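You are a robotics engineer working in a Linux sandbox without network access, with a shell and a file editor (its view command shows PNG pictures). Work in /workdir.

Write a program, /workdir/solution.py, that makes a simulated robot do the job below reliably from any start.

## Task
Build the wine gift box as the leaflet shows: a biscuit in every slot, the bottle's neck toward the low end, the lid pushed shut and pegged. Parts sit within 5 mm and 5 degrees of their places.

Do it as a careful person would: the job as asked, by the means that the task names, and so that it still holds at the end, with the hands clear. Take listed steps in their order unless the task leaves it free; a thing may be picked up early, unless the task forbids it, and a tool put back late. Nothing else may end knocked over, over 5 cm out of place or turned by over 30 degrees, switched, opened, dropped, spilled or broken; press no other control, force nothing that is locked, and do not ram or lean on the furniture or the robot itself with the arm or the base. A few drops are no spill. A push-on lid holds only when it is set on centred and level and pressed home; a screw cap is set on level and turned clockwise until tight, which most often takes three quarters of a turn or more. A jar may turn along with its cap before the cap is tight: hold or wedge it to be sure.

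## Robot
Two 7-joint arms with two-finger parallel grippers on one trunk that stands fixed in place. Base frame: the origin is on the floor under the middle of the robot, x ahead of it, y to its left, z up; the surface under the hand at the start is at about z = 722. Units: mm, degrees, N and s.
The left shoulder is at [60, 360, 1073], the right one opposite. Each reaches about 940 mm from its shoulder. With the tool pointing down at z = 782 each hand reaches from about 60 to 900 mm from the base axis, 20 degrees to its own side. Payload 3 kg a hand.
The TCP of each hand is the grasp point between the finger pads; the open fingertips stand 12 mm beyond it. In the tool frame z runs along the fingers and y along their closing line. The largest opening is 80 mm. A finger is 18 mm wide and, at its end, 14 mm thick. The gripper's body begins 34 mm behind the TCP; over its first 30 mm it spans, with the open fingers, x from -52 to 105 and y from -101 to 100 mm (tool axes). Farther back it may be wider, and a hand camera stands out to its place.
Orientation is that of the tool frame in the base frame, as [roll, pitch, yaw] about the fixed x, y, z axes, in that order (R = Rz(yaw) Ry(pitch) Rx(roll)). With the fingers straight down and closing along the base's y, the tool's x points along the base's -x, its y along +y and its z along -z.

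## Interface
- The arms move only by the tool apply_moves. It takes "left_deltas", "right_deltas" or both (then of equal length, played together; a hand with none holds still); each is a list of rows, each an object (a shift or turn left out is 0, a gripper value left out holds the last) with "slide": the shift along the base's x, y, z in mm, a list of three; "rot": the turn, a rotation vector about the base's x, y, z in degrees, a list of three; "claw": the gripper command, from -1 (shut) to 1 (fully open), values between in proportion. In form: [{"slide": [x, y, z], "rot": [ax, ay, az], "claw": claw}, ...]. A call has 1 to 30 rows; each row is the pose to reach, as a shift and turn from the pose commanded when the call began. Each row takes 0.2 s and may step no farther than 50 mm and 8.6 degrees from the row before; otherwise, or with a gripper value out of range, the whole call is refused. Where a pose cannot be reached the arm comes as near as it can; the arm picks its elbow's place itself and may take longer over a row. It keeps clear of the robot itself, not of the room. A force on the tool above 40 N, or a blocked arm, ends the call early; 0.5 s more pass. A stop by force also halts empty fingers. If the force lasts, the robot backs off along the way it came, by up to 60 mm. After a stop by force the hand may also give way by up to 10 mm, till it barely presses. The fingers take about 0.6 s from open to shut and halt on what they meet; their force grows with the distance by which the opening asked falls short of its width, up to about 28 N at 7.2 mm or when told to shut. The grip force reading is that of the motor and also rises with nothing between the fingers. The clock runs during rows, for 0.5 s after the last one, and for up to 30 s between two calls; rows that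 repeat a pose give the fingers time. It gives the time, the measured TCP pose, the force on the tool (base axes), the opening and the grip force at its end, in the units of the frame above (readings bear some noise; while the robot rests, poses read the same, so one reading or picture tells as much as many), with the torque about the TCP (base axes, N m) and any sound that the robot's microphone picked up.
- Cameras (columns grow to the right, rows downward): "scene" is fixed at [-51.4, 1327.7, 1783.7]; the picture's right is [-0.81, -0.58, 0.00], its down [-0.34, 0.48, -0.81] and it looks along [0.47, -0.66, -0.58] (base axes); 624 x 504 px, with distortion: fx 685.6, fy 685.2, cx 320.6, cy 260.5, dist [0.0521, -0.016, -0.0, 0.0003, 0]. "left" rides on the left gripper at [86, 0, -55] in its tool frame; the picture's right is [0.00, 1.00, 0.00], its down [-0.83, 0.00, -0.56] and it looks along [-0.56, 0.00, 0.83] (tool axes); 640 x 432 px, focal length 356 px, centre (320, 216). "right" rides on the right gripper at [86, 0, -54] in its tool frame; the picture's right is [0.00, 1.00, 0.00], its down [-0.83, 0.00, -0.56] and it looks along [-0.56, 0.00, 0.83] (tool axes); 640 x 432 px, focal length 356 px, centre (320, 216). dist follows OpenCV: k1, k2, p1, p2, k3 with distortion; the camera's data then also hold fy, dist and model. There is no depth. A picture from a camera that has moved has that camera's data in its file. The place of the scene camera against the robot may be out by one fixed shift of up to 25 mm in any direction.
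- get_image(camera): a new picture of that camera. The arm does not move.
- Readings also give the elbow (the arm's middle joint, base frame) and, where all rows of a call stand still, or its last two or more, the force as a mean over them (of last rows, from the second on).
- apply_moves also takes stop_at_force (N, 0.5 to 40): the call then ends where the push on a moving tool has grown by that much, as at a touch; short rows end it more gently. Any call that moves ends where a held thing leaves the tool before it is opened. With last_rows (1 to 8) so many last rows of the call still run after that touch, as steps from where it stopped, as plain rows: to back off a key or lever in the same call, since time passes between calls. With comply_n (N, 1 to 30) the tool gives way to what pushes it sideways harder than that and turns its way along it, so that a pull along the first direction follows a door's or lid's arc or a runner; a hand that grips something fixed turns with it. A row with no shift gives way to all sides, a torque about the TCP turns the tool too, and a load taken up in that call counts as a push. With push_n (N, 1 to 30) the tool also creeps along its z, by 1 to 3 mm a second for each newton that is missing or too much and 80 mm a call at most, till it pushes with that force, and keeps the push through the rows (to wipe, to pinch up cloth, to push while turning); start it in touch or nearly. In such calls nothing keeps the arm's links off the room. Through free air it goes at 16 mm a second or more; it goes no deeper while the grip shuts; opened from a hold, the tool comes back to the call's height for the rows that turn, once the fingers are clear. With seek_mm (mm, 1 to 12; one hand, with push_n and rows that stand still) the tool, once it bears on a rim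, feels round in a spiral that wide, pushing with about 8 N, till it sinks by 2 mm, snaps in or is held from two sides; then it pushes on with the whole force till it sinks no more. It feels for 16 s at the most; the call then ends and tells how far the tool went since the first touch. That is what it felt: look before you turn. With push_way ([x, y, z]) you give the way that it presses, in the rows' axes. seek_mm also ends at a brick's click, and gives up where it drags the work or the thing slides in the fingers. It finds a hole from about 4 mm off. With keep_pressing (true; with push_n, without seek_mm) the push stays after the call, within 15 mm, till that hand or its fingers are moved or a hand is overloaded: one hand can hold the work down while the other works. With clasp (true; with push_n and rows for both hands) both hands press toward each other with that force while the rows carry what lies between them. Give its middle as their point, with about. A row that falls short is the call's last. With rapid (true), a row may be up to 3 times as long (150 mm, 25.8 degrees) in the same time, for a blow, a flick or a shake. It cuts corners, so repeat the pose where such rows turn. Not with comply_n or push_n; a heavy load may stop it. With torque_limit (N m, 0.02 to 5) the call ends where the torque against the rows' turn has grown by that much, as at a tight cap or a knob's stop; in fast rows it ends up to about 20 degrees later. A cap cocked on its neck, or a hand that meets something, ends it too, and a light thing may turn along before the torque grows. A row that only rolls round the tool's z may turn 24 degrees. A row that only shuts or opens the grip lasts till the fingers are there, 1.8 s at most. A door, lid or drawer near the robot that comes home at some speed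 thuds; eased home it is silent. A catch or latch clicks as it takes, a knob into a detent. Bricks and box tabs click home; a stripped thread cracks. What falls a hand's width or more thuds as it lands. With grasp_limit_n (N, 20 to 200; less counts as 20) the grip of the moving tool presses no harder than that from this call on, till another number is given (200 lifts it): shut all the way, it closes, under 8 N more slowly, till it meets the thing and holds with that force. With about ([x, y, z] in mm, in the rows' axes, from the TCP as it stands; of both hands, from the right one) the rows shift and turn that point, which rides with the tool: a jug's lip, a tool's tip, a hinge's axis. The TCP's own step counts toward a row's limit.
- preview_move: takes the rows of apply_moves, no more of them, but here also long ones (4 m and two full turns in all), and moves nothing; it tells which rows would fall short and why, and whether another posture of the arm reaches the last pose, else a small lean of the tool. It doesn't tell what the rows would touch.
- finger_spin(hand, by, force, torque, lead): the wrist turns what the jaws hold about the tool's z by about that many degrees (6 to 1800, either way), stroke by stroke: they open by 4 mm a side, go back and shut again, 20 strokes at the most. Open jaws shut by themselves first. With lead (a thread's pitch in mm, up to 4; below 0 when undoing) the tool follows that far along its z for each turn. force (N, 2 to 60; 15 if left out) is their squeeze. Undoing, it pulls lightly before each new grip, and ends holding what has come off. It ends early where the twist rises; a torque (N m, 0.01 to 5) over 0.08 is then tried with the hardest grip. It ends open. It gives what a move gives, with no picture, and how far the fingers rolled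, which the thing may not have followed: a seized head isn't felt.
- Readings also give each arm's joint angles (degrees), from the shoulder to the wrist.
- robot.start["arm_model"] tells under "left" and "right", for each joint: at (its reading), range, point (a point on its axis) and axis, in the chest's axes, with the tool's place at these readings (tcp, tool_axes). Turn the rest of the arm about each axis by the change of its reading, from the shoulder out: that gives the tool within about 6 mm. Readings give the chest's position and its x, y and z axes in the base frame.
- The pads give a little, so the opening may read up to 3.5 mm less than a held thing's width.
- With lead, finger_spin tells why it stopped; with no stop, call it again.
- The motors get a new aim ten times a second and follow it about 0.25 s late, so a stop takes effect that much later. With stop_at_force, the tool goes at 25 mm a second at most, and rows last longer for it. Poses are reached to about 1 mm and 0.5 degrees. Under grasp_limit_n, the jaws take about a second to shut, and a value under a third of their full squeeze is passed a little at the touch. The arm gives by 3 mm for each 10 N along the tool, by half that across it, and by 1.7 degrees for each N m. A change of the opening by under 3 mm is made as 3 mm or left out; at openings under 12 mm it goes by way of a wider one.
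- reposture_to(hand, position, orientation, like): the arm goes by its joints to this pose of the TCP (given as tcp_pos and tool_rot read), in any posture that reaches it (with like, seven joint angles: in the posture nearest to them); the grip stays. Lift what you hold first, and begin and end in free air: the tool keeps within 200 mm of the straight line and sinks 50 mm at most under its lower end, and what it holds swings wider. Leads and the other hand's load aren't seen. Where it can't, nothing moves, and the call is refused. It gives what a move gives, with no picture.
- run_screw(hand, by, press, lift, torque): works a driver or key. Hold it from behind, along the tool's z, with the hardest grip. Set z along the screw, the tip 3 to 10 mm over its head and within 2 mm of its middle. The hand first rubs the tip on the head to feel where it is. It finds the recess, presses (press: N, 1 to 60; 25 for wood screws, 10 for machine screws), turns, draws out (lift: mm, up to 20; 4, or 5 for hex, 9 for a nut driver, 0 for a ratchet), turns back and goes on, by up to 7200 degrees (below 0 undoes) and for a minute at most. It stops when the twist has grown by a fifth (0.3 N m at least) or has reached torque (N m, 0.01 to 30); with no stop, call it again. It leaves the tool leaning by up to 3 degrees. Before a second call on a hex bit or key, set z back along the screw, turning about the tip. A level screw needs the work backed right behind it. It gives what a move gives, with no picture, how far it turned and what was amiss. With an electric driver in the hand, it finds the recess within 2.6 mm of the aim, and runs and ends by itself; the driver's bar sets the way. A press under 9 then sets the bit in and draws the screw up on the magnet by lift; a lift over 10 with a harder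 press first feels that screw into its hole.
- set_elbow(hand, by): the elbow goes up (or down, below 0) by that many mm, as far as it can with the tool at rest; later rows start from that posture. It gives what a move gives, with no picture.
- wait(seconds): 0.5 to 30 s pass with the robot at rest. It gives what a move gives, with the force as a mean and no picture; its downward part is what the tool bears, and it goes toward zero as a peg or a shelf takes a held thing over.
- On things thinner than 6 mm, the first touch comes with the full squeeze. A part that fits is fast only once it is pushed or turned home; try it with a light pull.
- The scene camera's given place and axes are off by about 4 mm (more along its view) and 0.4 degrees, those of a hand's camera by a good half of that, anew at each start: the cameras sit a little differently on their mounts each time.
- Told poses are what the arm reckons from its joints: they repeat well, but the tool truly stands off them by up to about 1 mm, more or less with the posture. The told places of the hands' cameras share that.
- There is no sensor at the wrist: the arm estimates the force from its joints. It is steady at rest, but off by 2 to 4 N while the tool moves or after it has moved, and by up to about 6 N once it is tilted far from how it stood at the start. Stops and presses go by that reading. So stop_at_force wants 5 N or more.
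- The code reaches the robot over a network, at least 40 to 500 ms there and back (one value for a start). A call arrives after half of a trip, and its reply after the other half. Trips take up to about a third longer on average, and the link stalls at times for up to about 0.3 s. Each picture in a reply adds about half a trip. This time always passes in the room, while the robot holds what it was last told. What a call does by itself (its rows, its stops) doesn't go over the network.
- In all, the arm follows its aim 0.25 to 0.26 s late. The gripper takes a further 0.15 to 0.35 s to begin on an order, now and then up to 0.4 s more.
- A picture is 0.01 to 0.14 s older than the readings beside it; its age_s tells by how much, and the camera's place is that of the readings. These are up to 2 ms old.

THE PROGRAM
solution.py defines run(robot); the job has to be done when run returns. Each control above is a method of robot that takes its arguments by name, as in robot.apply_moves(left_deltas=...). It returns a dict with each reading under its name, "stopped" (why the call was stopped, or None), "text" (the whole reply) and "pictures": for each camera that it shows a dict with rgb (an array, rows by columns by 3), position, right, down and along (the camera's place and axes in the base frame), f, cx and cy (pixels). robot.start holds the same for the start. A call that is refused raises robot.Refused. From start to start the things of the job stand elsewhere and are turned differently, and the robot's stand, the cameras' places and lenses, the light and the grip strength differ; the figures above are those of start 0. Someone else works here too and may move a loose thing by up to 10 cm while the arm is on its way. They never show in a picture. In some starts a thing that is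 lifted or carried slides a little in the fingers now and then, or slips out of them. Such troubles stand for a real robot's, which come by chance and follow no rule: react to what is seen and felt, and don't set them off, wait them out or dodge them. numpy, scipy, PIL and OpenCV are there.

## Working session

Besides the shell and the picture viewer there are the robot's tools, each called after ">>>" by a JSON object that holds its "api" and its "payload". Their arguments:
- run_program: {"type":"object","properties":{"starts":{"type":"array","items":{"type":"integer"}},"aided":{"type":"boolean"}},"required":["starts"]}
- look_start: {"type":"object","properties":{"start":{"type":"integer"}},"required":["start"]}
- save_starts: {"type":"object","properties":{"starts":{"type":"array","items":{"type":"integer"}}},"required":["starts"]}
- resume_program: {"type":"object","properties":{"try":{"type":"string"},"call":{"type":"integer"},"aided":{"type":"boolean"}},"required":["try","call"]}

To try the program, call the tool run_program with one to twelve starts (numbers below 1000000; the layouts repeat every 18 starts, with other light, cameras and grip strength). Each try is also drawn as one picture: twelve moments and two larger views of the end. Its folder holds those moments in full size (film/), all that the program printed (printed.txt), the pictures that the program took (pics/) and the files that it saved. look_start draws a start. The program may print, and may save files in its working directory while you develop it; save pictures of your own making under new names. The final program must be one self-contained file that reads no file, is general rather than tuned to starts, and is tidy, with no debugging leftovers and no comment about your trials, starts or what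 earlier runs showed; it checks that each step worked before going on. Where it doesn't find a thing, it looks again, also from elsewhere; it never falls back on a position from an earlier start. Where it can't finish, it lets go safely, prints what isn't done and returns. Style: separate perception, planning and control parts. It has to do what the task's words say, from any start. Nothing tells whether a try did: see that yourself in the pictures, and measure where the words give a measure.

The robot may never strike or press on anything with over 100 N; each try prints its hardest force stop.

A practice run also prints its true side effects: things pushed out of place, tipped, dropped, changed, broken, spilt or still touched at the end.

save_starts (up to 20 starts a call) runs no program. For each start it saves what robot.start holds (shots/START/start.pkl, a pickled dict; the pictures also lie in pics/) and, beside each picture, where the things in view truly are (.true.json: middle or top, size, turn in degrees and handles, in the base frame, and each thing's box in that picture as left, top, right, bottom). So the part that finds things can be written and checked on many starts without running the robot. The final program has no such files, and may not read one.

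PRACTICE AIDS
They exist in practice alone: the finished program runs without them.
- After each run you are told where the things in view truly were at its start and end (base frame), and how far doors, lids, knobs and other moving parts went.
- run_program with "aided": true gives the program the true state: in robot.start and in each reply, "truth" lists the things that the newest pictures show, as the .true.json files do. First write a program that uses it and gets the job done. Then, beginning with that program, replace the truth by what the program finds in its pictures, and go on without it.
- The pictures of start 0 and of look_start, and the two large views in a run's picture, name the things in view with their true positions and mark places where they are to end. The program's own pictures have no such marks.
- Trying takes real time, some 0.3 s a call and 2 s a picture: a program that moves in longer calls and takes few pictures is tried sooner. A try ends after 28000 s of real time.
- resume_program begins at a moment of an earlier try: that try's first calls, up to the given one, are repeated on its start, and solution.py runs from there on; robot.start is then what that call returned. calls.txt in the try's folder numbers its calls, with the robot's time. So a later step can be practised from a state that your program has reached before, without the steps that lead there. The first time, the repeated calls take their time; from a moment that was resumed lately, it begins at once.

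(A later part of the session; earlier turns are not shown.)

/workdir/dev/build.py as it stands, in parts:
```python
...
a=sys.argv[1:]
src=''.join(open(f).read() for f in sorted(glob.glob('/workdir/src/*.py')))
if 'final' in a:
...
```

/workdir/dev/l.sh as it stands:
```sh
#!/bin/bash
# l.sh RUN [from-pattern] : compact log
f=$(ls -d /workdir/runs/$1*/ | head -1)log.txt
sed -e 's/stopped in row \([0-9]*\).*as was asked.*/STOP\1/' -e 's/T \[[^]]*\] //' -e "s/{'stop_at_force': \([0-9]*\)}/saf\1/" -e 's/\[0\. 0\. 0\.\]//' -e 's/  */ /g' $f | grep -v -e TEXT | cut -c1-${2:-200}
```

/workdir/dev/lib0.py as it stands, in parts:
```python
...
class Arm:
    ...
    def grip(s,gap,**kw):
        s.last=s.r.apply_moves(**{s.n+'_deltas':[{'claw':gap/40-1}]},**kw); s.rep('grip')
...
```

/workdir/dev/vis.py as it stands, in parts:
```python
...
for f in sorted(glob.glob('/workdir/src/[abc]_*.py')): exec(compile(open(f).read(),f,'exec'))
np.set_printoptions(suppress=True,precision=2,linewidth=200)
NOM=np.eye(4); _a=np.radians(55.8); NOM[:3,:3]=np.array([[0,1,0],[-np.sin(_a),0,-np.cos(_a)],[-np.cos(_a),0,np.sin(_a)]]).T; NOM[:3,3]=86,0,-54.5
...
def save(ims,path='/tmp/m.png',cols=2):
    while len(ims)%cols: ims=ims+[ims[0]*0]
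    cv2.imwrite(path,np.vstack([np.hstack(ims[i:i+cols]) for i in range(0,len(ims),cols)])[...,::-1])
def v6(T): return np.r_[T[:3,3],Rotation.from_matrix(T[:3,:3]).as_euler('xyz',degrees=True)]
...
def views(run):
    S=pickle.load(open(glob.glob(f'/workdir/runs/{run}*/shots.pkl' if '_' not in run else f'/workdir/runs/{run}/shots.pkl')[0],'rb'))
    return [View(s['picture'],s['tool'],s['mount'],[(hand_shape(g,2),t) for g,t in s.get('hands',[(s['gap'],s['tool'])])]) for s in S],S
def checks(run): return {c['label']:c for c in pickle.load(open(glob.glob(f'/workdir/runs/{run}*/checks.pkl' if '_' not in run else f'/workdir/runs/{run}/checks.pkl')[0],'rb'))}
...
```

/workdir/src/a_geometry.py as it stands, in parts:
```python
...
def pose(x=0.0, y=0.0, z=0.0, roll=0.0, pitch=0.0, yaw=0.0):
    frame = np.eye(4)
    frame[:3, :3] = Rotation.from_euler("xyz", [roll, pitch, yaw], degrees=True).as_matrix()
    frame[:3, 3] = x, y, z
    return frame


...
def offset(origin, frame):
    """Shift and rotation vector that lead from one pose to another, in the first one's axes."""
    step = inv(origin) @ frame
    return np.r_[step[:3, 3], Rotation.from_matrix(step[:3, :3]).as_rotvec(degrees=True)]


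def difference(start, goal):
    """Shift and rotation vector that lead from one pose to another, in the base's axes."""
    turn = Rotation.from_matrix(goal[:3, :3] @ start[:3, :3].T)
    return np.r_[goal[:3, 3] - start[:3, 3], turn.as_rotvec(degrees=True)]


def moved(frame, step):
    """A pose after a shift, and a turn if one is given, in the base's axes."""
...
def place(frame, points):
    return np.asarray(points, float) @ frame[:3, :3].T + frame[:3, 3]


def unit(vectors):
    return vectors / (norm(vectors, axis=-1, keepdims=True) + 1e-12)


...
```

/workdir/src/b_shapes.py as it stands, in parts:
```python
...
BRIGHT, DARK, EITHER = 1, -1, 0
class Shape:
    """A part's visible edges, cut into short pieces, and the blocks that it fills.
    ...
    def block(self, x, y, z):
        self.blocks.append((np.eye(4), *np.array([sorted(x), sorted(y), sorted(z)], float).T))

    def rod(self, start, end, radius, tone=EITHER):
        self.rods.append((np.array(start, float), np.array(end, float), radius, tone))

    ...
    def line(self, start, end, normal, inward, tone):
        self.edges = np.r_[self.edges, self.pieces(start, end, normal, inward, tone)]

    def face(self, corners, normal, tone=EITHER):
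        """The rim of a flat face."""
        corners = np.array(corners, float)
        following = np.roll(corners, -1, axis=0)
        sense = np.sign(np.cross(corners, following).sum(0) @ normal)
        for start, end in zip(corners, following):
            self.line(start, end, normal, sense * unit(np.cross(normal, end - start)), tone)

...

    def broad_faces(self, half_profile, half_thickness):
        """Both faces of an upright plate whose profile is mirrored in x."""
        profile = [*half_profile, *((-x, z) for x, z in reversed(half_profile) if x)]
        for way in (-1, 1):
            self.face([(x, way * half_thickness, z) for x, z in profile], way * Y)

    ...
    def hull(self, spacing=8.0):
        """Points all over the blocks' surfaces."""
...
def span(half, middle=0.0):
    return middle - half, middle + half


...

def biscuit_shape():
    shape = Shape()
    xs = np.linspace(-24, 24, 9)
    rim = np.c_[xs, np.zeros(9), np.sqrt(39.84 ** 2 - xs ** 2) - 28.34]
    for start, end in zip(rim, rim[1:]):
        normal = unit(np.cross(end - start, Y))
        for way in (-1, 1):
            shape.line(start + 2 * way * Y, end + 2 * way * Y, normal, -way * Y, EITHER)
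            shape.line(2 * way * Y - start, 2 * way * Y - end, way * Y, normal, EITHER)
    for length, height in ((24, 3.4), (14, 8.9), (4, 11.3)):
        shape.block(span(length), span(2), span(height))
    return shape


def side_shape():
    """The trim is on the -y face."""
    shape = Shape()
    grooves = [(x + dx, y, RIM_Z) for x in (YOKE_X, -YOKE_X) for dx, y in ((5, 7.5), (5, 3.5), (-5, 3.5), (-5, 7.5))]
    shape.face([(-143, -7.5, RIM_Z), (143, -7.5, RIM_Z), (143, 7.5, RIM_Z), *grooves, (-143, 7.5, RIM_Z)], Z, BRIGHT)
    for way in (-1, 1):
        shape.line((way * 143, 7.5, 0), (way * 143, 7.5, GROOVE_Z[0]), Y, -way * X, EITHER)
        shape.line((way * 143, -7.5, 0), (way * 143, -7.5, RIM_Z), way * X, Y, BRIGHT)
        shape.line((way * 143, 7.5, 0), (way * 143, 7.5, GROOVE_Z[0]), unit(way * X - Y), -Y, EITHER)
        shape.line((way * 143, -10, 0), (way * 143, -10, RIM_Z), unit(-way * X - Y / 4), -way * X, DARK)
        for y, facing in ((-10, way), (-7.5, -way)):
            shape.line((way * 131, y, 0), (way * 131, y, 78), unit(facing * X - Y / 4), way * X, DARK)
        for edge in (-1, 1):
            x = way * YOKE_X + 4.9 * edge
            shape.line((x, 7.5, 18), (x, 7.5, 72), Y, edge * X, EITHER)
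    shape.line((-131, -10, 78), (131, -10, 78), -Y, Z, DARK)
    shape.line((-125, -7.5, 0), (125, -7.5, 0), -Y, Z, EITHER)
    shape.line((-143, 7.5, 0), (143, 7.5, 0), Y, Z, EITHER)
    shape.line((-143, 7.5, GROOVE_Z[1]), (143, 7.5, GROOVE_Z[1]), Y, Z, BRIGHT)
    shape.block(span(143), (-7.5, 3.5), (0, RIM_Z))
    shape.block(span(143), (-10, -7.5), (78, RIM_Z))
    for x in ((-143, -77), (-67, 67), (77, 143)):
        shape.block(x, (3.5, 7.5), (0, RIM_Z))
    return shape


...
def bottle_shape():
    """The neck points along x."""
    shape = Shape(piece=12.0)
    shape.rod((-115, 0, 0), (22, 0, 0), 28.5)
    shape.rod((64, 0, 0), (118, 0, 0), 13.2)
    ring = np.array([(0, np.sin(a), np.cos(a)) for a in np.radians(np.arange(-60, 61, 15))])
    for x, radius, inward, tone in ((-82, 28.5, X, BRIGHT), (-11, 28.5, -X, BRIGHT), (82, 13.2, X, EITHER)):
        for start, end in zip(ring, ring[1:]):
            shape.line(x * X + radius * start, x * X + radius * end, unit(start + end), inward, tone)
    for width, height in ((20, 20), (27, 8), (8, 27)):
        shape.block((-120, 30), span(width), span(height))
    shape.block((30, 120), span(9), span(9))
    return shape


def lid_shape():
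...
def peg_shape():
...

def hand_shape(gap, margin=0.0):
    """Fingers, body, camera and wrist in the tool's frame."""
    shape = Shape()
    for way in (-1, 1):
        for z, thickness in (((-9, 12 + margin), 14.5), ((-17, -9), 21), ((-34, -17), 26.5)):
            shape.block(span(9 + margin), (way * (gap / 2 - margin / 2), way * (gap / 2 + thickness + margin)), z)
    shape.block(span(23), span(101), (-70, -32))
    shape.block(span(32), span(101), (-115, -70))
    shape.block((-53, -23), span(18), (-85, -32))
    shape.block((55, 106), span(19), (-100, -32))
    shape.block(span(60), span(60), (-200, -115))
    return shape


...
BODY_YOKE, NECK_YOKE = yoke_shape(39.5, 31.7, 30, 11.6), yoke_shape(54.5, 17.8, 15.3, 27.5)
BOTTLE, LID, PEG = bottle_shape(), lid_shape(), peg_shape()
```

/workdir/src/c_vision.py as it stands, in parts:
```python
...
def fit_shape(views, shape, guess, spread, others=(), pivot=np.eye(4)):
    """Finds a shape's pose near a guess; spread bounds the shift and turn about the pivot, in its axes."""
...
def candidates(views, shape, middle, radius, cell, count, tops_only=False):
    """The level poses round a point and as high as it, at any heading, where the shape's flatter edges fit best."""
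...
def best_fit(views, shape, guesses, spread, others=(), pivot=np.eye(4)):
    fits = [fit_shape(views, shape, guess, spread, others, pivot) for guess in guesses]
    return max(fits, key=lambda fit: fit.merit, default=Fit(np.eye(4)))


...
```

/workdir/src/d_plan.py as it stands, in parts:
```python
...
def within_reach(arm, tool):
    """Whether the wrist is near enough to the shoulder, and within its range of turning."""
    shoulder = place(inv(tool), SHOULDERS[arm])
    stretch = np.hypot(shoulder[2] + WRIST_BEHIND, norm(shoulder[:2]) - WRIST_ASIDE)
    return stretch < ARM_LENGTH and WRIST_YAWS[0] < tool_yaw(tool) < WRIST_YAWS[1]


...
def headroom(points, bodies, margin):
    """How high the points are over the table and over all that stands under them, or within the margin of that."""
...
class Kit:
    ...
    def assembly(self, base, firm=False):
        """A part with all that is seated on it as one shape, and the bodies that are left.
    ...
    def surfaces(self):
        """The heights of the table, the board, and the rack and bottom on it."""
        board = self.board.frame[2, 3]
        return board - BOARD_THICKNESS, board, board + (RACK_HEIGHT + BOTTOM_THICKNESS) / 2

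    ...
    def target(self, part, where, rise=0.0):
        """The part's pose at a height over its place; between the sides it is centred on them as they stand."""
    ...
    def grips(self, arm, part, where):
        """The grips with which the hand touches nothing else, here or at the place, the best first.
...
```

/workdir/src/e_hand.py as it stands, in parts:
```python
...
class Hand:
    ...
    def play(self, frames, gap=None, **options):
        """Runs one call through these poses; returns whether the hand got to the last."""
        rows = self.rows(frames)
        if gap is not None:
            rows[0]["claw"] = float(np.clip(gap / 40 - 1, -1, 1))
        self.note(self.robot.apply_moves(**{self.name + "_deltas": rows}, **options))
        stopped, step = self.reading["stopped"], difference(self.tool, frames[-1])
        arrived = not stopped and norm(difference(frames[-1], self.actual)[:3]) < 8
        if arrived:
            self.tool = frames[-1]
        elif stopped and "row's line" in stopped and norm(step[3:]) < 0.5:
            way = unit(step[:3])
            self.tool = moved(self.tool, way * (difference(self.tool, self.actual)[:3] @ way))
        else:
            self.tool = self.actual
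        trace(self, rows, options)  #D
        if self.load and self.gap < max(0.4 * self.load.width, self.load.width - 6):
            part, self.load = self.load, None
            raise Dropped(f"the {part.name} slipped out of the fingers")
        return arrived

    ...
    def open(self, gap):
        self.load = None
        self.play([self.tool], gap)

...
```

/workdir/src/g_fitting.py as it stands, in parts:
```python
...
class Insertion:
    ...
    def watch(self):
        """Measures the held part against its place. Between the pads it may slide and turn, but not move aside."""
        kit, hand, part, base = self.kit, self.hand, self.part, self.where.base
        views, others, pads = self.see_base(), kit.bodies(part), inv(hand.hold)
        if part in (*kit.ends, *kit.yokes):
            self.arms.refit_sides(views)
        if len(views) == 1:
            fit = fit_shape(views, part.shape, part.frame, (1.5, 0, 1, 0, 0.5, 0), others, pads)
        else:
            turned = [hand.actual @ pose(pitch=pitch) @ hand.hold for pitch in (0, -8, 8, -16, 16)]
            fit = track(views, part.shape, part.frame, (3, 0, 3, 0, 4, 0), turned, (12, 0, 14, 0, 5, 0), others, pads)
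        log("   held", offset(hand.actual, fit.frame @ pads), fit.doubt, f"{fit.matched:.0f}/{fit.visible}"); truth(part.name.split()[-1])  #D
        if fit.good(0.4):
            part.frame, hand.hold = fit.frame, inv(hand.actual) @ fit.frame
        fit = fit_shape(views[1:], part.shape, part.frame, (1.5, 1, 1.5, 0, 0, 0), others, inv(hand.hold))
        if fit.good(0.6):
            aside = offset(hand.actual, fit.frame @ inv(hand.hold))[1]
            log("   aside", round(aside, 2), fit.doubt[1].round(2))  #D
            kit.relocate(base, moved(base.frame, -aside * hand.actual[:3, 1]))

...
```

```bash
cd /workdir; cat dev/v.py; for s in 41 42 49 44 45; do echo == $s; grep -A60 DROP runs/026_start$s/log.txt | tac | sed '/DROP/q' | tac | grep -e DROP -e picture -e 'fit ' -e '>>' -e '^grip' | sed 's/doubt \[[^]]*\]//; s/  */ /g' | cut -c1-110 | head -24; done
```

```text
exec(open('/workdir/dev/vis.py').read())
S=pickle.load(open(glob.glob(f'/workdir/runs/{sys.argv[1]}*/shots.pkl')[0],'rb'))
ims=[]
for i in map(int,sys.argv[2:]):
    im=S[i]['picture']['rgb'].copy(); cv2.putText(im,f"{i} #{S[i]['call']}",(4,14),0,.5,(0,255,0)); ims.append(im)
save(ims,cols=3 if len(ims)>4 else 2 if len(ims)>1 else 1)
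== 41
 DROP biscuit 2 [777.22 54.45 772.03 -0.2 0.2 0.3 ]
>> Trying again: the biscuit 2 slipped out of the fingers.
#119 picture 27 left
#122 picture 28 left
 fit find biscuit 2 [714.15 132.07 745.07 -0.5 -0.01 90.08] 24/28
>> Stopped: there is no way to take the biscuit 2. Not done: biscuit_2, biscuit_3, biscuit_4, biscuit_5, biscu
== 42
 DROP biscuit 1 [742.23 122.07 773.73 -0.09 -0.1 142.24]
>> Trying again: the biscuit 1 slipped out of the fingers.
#83 picture 20 left
#86 picture 21 left
 fit find biscuit 1 [674.99 131.3 748.04 -0.2 -0.07 -0.47] 23/32
grip biscuit 1 [672.01 131.39 765.72 -0.22 -25.07 -0.38]
#89 picture 22 left
 fit biscuit 1 [ 0.21 -2.89 -0.05 -0. -0. -1.12] 11/12
>> The biscuit 1 is not where it should be.
#99 picture 23 left
#102 picture 24 left
 fit find biscuit 1 [675.05 132.19 748.22 0.3 0.12 177.45] 23/32
grip biscuit 1 [672.07 132.41 765.9 -0.33 -25.12 -2.41]
#105 picture 25 left
 fit biscuit 1 [-0.15 -2.83 0.06 0. 0. 2.39] 12/12
#107 picture 26 left
 fit biscuit 1 [-0.11 0.13 0.06 -0. 0. -0.01] 11/12
>> The biscuit 1 is not where it should be.
#117 picture 27 left
#120 picture 28 left
 fit find biscuit 1 [830.18 104.96 748.66 -11.64 0.04 90.47] 24/32
>> Stopped: there is no way to take the biscuit 1. Not done: biscuit_1, biscuit_2, biscuit_3, biscuit_4, biscu
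== 49
 DROP bottle [753.84 48. 897.46 0.2 -0.1 -34.5 ]
>> Trying again: the bottle slipped out of the fingers.
#405 picture 120 left
#408 picture 121 left
 fit find bottle [740.06 -10.11 760.75 -0.02 -2.73 -14.63] 56/106
#411 picture 122 left
 fit find bottle [740.22 -10.21 760.46 -0.02 -2.9 -14.77] 71/146
#414 picture 123 left
 fit find bottle [771.06 -19.54 761.66 0. -2.51 -14.06] 80/205
#417 picture 124 left
 fit find bottle [770.82 -19.42 761.91 0. -2.61 -14.01] 99/252
#420 picture 125 left
#423 picture 126 left
 fit find bottle [739.93 -13.86 760.69 -0. -1.63 -12.07] 51/109
#426 picture 127 left
 fit find bottle [738.66 -14.81 761.44 0. -0.96 -12.22] 72/158
#429 picture 128 left
 fit find bottle [737.94 -8.58 762.96 -0.04 -2.55 -15.27] 101/210
#432 picture 129 left
 fit find bottle [735.84 -13.72 763.4 -0.01 -2.5 -11.85] 125/264
#435 picture 130 left
#438 picture 131 left
 fit find bottle [781.22 194.96 795.44 10.99 0.4 -90.65] 53/105
#441 picture 132 left
== 44
 DROP lid [ 729.99 -121.93 853.24 -0.1 -0. -29.8 ]
>> Trying again: the lid slipped out of the fingers.
#457 picture 134 left
#460 picture 135 left
 fit find lid [ 740.93 -135.31 732.95 1.98 0.12 -16.41] 69/183
#463 picture 136 left
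 fit find lid [ 721.78 -137.05 735.56 0.12 -2.19 163. ] 106/298
#466 picture 137 left
#469 picture 138 left
 fit find lid [ 728.33 -129.05 735.49 -0.64 4.94 161.75] 66/148
#472 picture 139 left
 fit find lid [ 744.23 -144.1 733.68 0.66 -0.87 -15.55] 96/280
#475 picture 140 left
#478 picture 141 left
 fit find lid [912.72 133.04 733.36 -0.58 0.2 91.18] 33/65
#481 picture 142 left
 fit find lid [ 726.67 -144.08 744.29 8.34 -2.41 -4.53] 51/210
#484 picture 143 left
 fit find lid [782.14 -44.34 732.48 -0.88 0.52 163.67] 88/371
>> Stopped: the lid was not found. Not done: start_lid, shut_lid, peg.
== 45
 DROP lid [ 757.89 -107.7 853.24 -0. -0.2 -71.5 ]
>> Trying again: the lid slipped out of the fingers.
#520 picture 144 left
#523 picture 145 left
 fit find lid [715.35 -74.37 747.5 2.12 0.8 -54.39] 108/175
>> Stopped: there is no way to take the lid. Not done: start_lid, shut_lid, peg.
```

```bash
cd /workdir; cat > /tmp/mm.py <<'EOF'
exec(open('/workdir/dev/vis.py').read())
ims=[]
for run,i in [a.split(':') for a in sys.argv[1:]]:
    S=pickle.load(open(glob.glob(f'/workdir/runs/{run}*/shots.pkl')[0],'rb')); i=int(i)
    im=S[i]['picture']['rgb'].copy(); cv2.putText(im,f"{run} {i}",(4,14),0,.5,(0,255,0)); ims.append(im)
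save(ims,cols=3 if len(ims)>4 else 2 if len(ims)>1 else 1)
EOF
cp /tmp/mm.py dev/mm.py; python3 dev/mm.py 026_start41:27 026_start42:20 026_start49:120 026_start44:134 026_start45:144 026_start46:16
```

```text
(no output)
```

View /tmp/m.png

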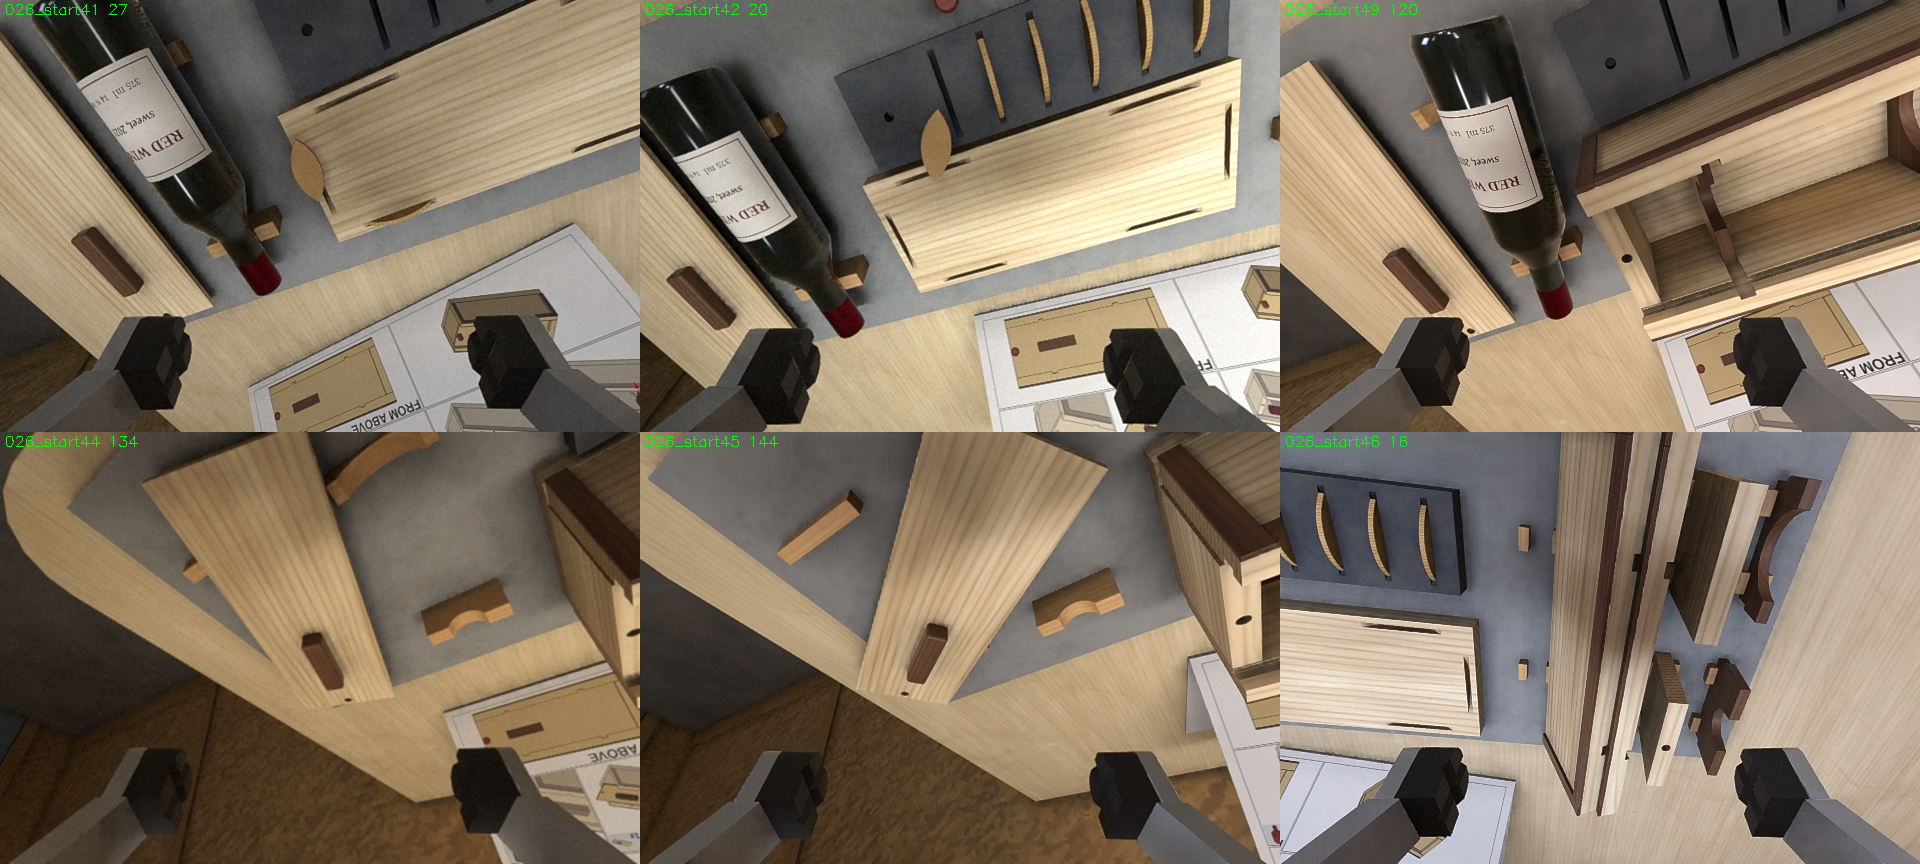

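```bash
cd /workdir; for r in 019_start8 023_start21 019_start17 025_start29 025_start33 025_start36; do echo == $r; bash dev/l.sh $r 400 | grep -B3 -A14 'slipped out' | grep -v -e picture -e '^#.* n[0-9]* .* gap \(79\|80\)' | sed -e 's/ doubt \[[^]]*\]//; s/ q4,7.*//; s/ lag \[[^]]*\]//' | cut -c1-150 | grep -e 'gap [0-9]\.' -e 'gap 1[0-9]\.' -e find -e '>>' | head -12; done
```

```text
== 019_start8
#170 t266.0 l n2 [0. 0. 0.] -> [675.1 305.8 763.6] [180. 0.2 179.7] F [-0.7 0.1 0.6] gap 3.0 41.9
#171 t267.8 l n5 [ 0. 0. 25.] -> [675. 305.8 788.8] [180. 0.2 179.7] F [-0.1 0.7 -0.2] gap 3.0 41.8
#172 t270.7 l n17 [ 48.83 -30.67 5.32] [-0. -0. 90.04] -> [708.7 284.1 793.9] F [-1.3 -0.4 -0.7] gap 0.0 32.7
>> the biscuit 6 slipped out of the fingers
#173 t272.4 l n5 [ 0. 0. 30.] -> [708.5 284.6 824.1] [ 179.9 -0.2 -117.4] F [-0.5 0.3 0.5] gap 0.0 32.8
#175 t275.8 l n12 [-33.26 21.27 -24.63] [ -0.07 -0.29 -62.72] -0.55 -> [675.3 305.7 799.1] [180. 0. 179.7] F [-1.5 0.7 0. ] gap 18.1 0.0
#177 t277.2 l n2 [ 0.05 -0.24 -18.97] [ 0. 0. -0.16] -> [675.3 305.6 780.2] [180. 0. 179.7] F [-1. 0.9 0.2] gap 18.1 0.1
#178 t279.1 l n6 [ 0. 0. -16.] saf12 -> [675.7 305.7 764.5] [180. 0. 179.7] F [0. 0. 0.2] gap 18.1 0.0
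#179 t280.5 l n1 [0. 0. 0.] -1.0 -> [675.7 305.7 764.5] [180. 0. 179.7] F [ 0. -0.1 0.2] gap 0.0 32.9
#180 t281.6 l n2 [0. 0. 0.] -> [675.7 305.7 764.5] [180. 0. 179.7] F [ 0. -0.2 0.1] gap 0.0 32.3
#181 t282.9 l n1 [0. 0. 0.] -0.55 -> [675.7 305.7 764.5] [180. 0. 179.7] F [0. 0. 0.1] gap 18.1 0.1
#182 t284.8 l n6 [ 0. 0. 40.] [ 0. -0. 0.] -> [675. 305.1 804.4] [180. 0. 179.7] F [-1.9 0. -0.8] gap 18.1 0.0
== 023_start21
#76 t137.8 l n2 [0. 0. 0.] -> [678.7 134.8 767.9] [ 179.9 -25. -179.9] F [-1.3 0.7 -0.7] gap 3.0 41.8
#77 t139.6 l n6 [ 0. 0. 25.] -> [678.9 134.8 793.1] [ 179.9 -25. -179.9] F [-1.3 0.1 -2.7] gap 3.0 42.1
#78 t141.7 l n23 [153.82 -27.25 -1.94] [ 0. -0. 90.41] -> [726.1 126.8 793.3] F [-3. 1.7 -1.9] gap 0.0 30.4
>> Trying again: the biscuit 1 slipped out of the fingers.
#79 t143.5 l n6 [ 0. 0. 30.] -> [726.3 126.5 823.5] [-179.9 -25. -151.9] F [-1.5 1.2 -2.6] gap 0.0 29.5
 fit find biscuit 1 [698.3 130.92 763.03 -0.06 0.06 14.84] 32/33
#87 t156.3 l n8 [ 23.67 33.37 -136.7 ] [ 9.22 -22.18 -15.46] -0.55 -> [695.4 130.3 816. ] [-179.7 24.8 -164.8] F [ 0.6 -1. 0.7] gap 18.4 0.0
#89 t157.5 l n2 [ 0.28 -0.4 -19.27] [0. 0. 0.28] -> [696.4 129.7 796.6] [-179.7 24.8 -164.8] F [-0.3 -0.4 0.8] gap 18.4 0.0
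== 019_start17
#477 t688.6 l n2 [0. 0. 0.] -> [771.2 554.6 791.9] [ 179.9 0. -179.9] F [2.5 0.3 3. ] gap 8.0 43.7
#478 t690.3 l n5 [ 0. 0. 25.] -> [771.2 554.9 817.1] [-180. 0. -179.9] F [0.1 0.2 0. ] gap 8.0 44.0
#479 t693.7 l n20 [ -21.22 -437.57 98.63] [ 0. -0. 2.14] -> [759.1 290.9 915.4] F [ 1.7 -1. 0.7] gap 0.0 34.0
>> the neck yoke slipped out of the fingers
#480 t695.4 l n5 [ 0. 0. 30.] -> [759. 290.6 945.3] [ 179.7 0.1 -178.4] F [ 1.4 0.2 -0.7] gap 0.0 34.1
 fit find neck yoke [795.78 536.83 735.19 -0. 0. -88.94] 24/86
 fit find neck yoke [ 772.39 555.84 737.2 0. 0. -179.36] 39/122
== 025_start29
#190 t303.9 l n2 [0. 0. 0.] -> [725.2 438.6 814.3] [ 179.8 0. -179.9] F [ 1.5 -1.6 0.7] gap 18.0 24.3
#191 t305.7 l n6 [ 0. 0. 25.] -> [725.3 439.1 839.1] [ 179.8 0. -179.8] F [ 0.3 -1. -2.6] gap 18.0 24.2
#192 t307.5 l n30 [ 108.88 -248.94 42.3 ] [ 0. -0. 90.22] -> [725.8 438.8 877.1] F [ 1.4 -1. -0.7] gap 0.0 18.2
>> Trying again: the far side slipped out of the fingers.
#193 t309.3 l n6 [ 0. 0. 30.] -> [726.3 439.1 907.3] [ 179.8 0.1 -179.8] F [ 1.1 -0.8 0.4] gap 0.0 18.3
 fit find far side [725.73 439.92 733.82 -0.15 -0.07 0.1 ] 214/223
== 025_start33
#189 t303.9 l n1 [0. 0. 0.] -1.0 -> [724.5 439.9 812.7] [ 179.9 0.1 -179.8] F [-1.9 -1.8 1. ] gap 17.7 34.1
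#190 t304.9 l n2 [0. 0. 0.] -> [724.5 440. 812.7] [ 179.9 0.1 -179.8] F [-1.7 -1.8 1.1] gap 17.7 33.8
#191 t306.6 l n6 [ 0. 0. 25.] -> [724.3 439.1 837.5] [ 179.9 0.1 -179.8] F [-1.6 -0.6 -1.3] gap 0.0 26.6
>> Trying again: the far side slipped out of the fingers.
#192 t308.4 l n6 [ 0. 0. 30.] -> [724.2 439.1 867.4] [ 179.9 0.1 -179.8] F [ 0.2 -2.4 -1.2] gap 0.0 27.0
 fit find far side [723.94 441.4 732.91 0.18 0.07 0.22] 214/229
#300 t492.4 l n2 [0. 0. 0.] -> [799.3 498.2 802.3] [ 179.9 0. -179.8] F [-2.6 -1.8 2.1] gap 14.6 34.1
#301 t494.2 l n6 [ 0. 0. 25.] -> [799. 498.7 826.6] [ 179.9 -0.1 -179.8] F [-1.4 -1. -1.4] gap 14.6 34.2
#302 t498.7 l n30 [ -11.32 -227.94 111.52] [-0. -0. -0.04] -> [794.7 415.4 938.4] F [-0.8 0.3 0.7] gap 0.0 26.3
>> Trying again: the low end slipped out of the fingers.
#303 t500.5 l n6 [ 0. 0. 30.] -> [794.6 415.7 968.3] [ 179.9 0. -179.8] F [-1.3 -2.1 -0.4] gap 0.0 26.9
 fit find low end [799.63 439.82 733.67 -0. -0.28 179.31] 143/154
== 025_start36
#284 t467.8 l n1 [0. 0. 0.] -1.0 -> [800.2 497.8 802. ] [-179.8 -0.2 180. ] F [-0.1 1. 2.3] gap 14.7 36.8
#285 t468.8 l n2 [0. 0. 0.] -> [800.2 497.8 802. ] [-179.7 -0.2 180. ] F [-0.1 0.9 2.4] gap 14.7 37.3
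#286 t470.6 l n6 [ 0. 0. 25.] -> [800.3 498.2 826.9] [-179.8 -0.2 180. ] F [1.6 1.3 0.5] gap 0.0 28.7
>> Trying again: the low end slipped out of the fingers.
#287 t472.5 l n6 [ 0. 0. 30.] -> [800.8 498.3 856.7] [-179.7 -0.1 180. ] F [-0.3 0.2 0. ] gap 0.0 28.7
 fit find low end [799.17 497.31 734.4 -0.04 0.07 -0.01] 141/154
```

```bash
cd /workdir; cat > dev/vis2.py <<'EOF'
"""all sources + a Kit rebuilt from a stored picture"""
import sys,pickle,glob,time
for f in sorted(glob.glob('/workdir/src/*.py')): exec(compile(open(f).read(),f,'exec'))
_t=open('/workdir/dev/vis.py').read(); exec(_t[_t.index('np.set_print'):])
def show(what,fit,ref=None): print('  fit',what,v6(fit.frame),f'{fit.matched:.0f}/{fit.visible}')
def truth(*a): pass
def kit_of(run,i):
    V,S=views(run); k=Kit(); C=[c for c in checks(run).values() if c['call']<=S[i]['call']][-1]
    for p in k.parts: p.frame=S[i]['frames'].get(p.name); p.seated=C['state']['parts'][p.name][1]
    return k,V,S
def true_of(S,i,name): return [(t['centre'],t['yaw'],t['tilt']) for t in S[i]['truth'] or [] if name in t['name']]
EOF
cat > /tmp/t.py <<'EOF'
exec(open('/workdir/dev/vis2.py').read())
for run,i,n in (('026_start44',134,'lid'),('026_start45',144,'lid'),('026_start49',120,'bottle'),('026_start41',27,'bisc'),('026_start42',20,'bisc')):
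    k,V,S=kit_of(run,i); print(run,[t for t in true_of(S,i,n) if n!='bisc' or t[2]>20])
V,S=views('026_start43'); k,V,S=kit_of('026_start43',len(S)-1)
C=checks('026_start43')['neck_yoke']['state']['parts']
for p in k.parts: p.frame=np.array(C[p.name][0]); p.seated=C[p.name][1]
b=k.bottle; print(len(list(k.grips('left',b,b.seat))))
for fl in (0,180):
  g=b.grip@pose(yaw=fl); goal=k.bottom.frame@moved(b.seat.frame,34*Z)@g
  print(within_reach('left',goal),[(p.name,round(headroom(place(goal,hand_shape(b.letting_go).hull()),[(p.shape,p.frame)],-0.5),1)) for p in k.sides+k.yokes+k.ends])
  print(within_reach('left',b.frame@g),[(p.name,round(headroom(place(b.frame@g,hand_shape(b.opening).hull()),[(p.shape,p.frame)],1.5),1)) for p in k.sides+k.ends+[k.lid,k.peg]])
for s in k.sides: print(offset(k.target(s,s.seat),s.frame))
print(v6(k.bottom.frame))
EOF
python3 /tmp/t.py
```

```text
026_start44 [([726.0, -132.0, 760.0], -17.0, 2), ([567.0, 125.0, 750.0], -17.0, 0)]
026_start45 [([743.0, -113.0, 761.0], -54.0, 2), ([625.0, 122.0, 750.0], 6.0, 0)]
026_start49 [([733.0, -9.0, 776.0], -14.0, 15)]
026_start41 [([765.0, 50.0, 754.0], -5.0, 90)]
026_start42 [([706.0, 115.0, 753.0], -23.0, 91)]
0
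True [('far side', np.float64(0.3)), ('near side', np.float64(8.7)), ('body yoke', np.float64(100.8)), ('neck yoke', np.float64(100.8)), ('tall end', np.float64(24.4)), ('low end', np.float64(100.8))]
True [('far side', np.float64(44.4)), ('near side', np.float64(4.6)), ('tall end', np.float64(44.4)), ('low end', np.float64(44.4)), ('lid', np.float64(44.4)), ('peg', np.float64(44.4))]
True [('far side', np.float64(0.3)), ('near side', np.float64(8.7)), ('body yoke', np.float64(100.8)), ('neck yoke', np.float64(86.9)), ('tall end', np.float64(100.8)), ('low end', np.float64(100.8))]
True [('far side', np.float64(44.4)), ('near side', np.float64(4.6)), ('tall end', np.float64(44.4)), ('low end', np.float64(44.4)), ('lid', np.float64(44.4)), ('peg', np.float64(44.4))]
[ 6.98 -1.15  0.97 -0.34 -0.19  0.99]
[ 1.11 -0.5   0.87 -0.04 -0.24  0.33]
[779.33 190.51 752.37  -0.     0.   -90.75]
```

```bash
cd /workdir; python3 - <<'EOF'
import re
def sub(f,a,b,n=1):
    s=open(f).read(); assert s.count(a)>=1,(f,a); assert n!=1 or s.count(a)==1,(f,a,s.count(a)); open(f,'w').write(s.replace(a,b))
f='src/b_shapes.py'
sub(f,'''    def broad_faces(self''','''    def hoop(self, x, radius, inward, tone):
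        """The upper part of a ring round the x axis."""
        ring = np.array([(0, np.sin(a), np.cos(a)) for a in np.radians(np.arange(-60, 61, 15 if radius > 10 else 30))])
        for start, end in zip(ring, ring[1:]):
            self.line(x * X + radius * start, x * X + radius * end, unit(start + end), inward, tone)

    def broad_faces(self''')
sub(f,'''    ring = np.array([(0, np.sin(a), np.cos(a)) for a in np.radians(np.arange(-60, 61, 15))])
    for x, radius, inward, tone in ((-82, 28.5, X, BRIGHT), (-11, 28.5, -X, BRIGHT), (82, 13.2, X, EITHER)):
        for start, end in zip(ring, ring[1:]):
            shape.line(x * X + radius * start, x * X + radius * end, unit(start + end), inward, tone)
''','''    shape.hoop(-82, 28.5, X, BRIGHT)
    shape.hoop(-11, 28.5, -X, BRIGHT)
    shape.hoop(82, 13.2, X, EITHER)
''')
sub(f,'''def biscuit_shape():
    shape = Shape()
    xs = np.linspace(-24, 24, 9)
    rim = np.c_[xs, np.zeros(9), np.sqrt(39.84 ** 2 - xs ** 2) - 28.34]
''','''def biscuit_rim(along):
    return np.sqrt(39.84 ** 2 - along ** 2) - 28.34


def biscuit_shape():
    shape = Shape()
    xs = np.linspace(-24, 24, 9)
    rim = np.c_[xs, np.zeros(9), biscuit_rim(xs)]
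''')
sub(f,'''def side_shape():''','''def fallen_biscuit_shape():
    """It lies flat, with its length along y."""
    shape = Shape()
    rim = [(way * biscuit_rim(y), way * y, 2) for way in (-1, 1) for y in np.arange(-28, 28, 5.6)]
    shape.face(rim, Z)
    shape.block(span(8), span(18), span(2))
    return shape


def side_shape():''')
sub(f,'''def hand_shape(''','''def fallen_peg_shape():
    """It lies on its head, with the pin along x."""
    shape = Shape(piece=4.0)
    shape.rod((-6, 0, 0), (8, 0, 0), 7.9)
    shape.rod((11, 0, 0), (23, 0, 0), 2.75)
    shape.hoop(-9, 6.2, X, EITHER)
    shape.hoop(9, 7.9, -X, EITHER)
    shape.block(span(7), span(4), span(7.9))
    return shape


def hand_shape(''')
sub(f,'''BOTTLE, LID, PEG = bottle_shape(), lid_shape(), peg_shape()
''','''BOTTLE, LID, PEG = bottle_shape(), lid_shape(), peg_shape()
FALLEN_BISCUIT, FALLEN_PEG = fallen_biscuit_shape(), fallen_peg_shape()
''')
f='src/e_hand.py'
sub(f,'''        stopped, step = self.reading["stopped"], difference(self.tool, frames[-1])
        arrived = not stopped and norm(difference(frames[-1], self.actual)[:3]) < 8
        if arrived:
            self.tool = frames[-1]
        elif stopped and "row's line" in stopped and norm(step[3:]) < 0.5:
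''','''        text, step = self.reading["text"], difference(self.tool, frames[-1])
        arrived = not self.reading["stopped"] and "out of reach" not in text
        if arrived:
            self.tool = frames[-1]
        elif "row's line" in text and norm(step[3:]) < 0.5:
''')
EOF
cat > /tmp/t.py <<'EOF'
exec(open('/workdir/dev/vis2.py').read())
for run,i,n,sh in (('026_start44',134,'lid',None),('026_start45',144,'lid',None),('026_start49',120,'bottle',None),('026_start41',27,'biscuit 2',FALLEN_BISCUIT),('026_start42',20,'biscuit 1',FALLEN_BISCUIT)):
    k,V,S=kit_of(run,i); p=[q for q in k.parts if q.name==n][0]; p.seated=False; print(run)
    if sh: p.shape=sh
    whole,others=k.assembly(p); vs=V[i:i+2]; middle=p.frame[:3,3]; t=time.time()
    for z in k.surfaces():
        g=[g for g in candidates(vs, whole, np.r_[middle[:2], z + p.foot], 140, 2.5, 20) if -4<headroom(place(g, p.shape.hull()), others, -2.5)<20]
        fit=best_fit(vs,whole,g,(4,4,4,3,2,4),others); show(len(g),fit)
        if g: show('  again',fit_shape(vs,whole,fit.frame,(4,4,6,8,4,2),others))
    print(time.time()-t)
EOF
python3 /tmp/t.py
```

```text
026_start44
  fit 0 [0. 0. 0. 0. 0. 0.] 0/0
  fit 20 [ 724.85 -133.13  741.46    2.43    0.19  164.22] 79/195
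  fit   again [ 725.8  -131.7   748.16   -2.07   -0.23  163.64] 135/197
  fit 20 [ 725.79 -131.69  748.15    2.03    0.25  -16.36] 152/179
  fit   again [ 725.82 -131.69  748.11    2.09    0.25  -16.35] 152/179
18.781997442245483
026_start45
  fit 0 [0. 0. 0. 0. 0. 0.] 0/0
  fit 19 [ 747.97 -101.93  731.16    3.01   -1.53  126.07] 96/166
  fit   again [ 748.07 -101.84  730.92    3.04   -1.66  126.15] 95/160
  fit 20 [ 742.79 -113.67  750.06   -1.23    0.75  -54.4 ] 159/183
  fit   again [ 742.88 -113.72  749.96   -1.23    0.75  -54.4 ] 158/183
16.63414454460144
026_start49
  fit 0 [0. 0. 0. 0. 0. 0.] 0/0
  fit 9 [737.84 -11.82 766.61   0.02   0.51 -13.37] 65/108
  fit   again [734.18 -10.22 774.96   0.     3.6  -13.71] 87/104
  fit 10 [734.06 -10.15 775.26  -0.05   3.6  -13.7 ] 86/104
  fit   again [733.96  -9.93 775.73  -0.06   3.92 -13.83] 90/104
11.04041838645935
026_start41
  fit 0 [0. 0. 0. 0. 0. 0.] 0/0
  fit 2 [815.19 -50.59 735.67   0.12   0.03 -83.28] 13/26
  fit   again [815.41 -50.72 735.35   0.58   0.04 -83.21] 14/26
  fit 12 [764.75  49.78 753.52   0.3   -0.15  84.9 ] 39/40
  fit   again [764.81  49.75 753.66   1.05  -0.74  85.07] 40/40
2.1074979305267334
026_start42
  fit 0 [0. 0. 0. 0. 0. 0.] 0/0
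  fit 2 [ 797.03   -4.8   736.93    0.55   -0.08 -103.5 ] 17/40
  fit   again [ 796.05   -4.6   738.29    1.31   -0.2  -103.67] 17/40
  fit 8 [ 705.39  115.31  752.19    0.06    0.23 -111.5 ] 38/40
  fit   again [ 705.44  115.29  752.29    1.97    0.76 -112.33] 39/40
1.516202688217163
```

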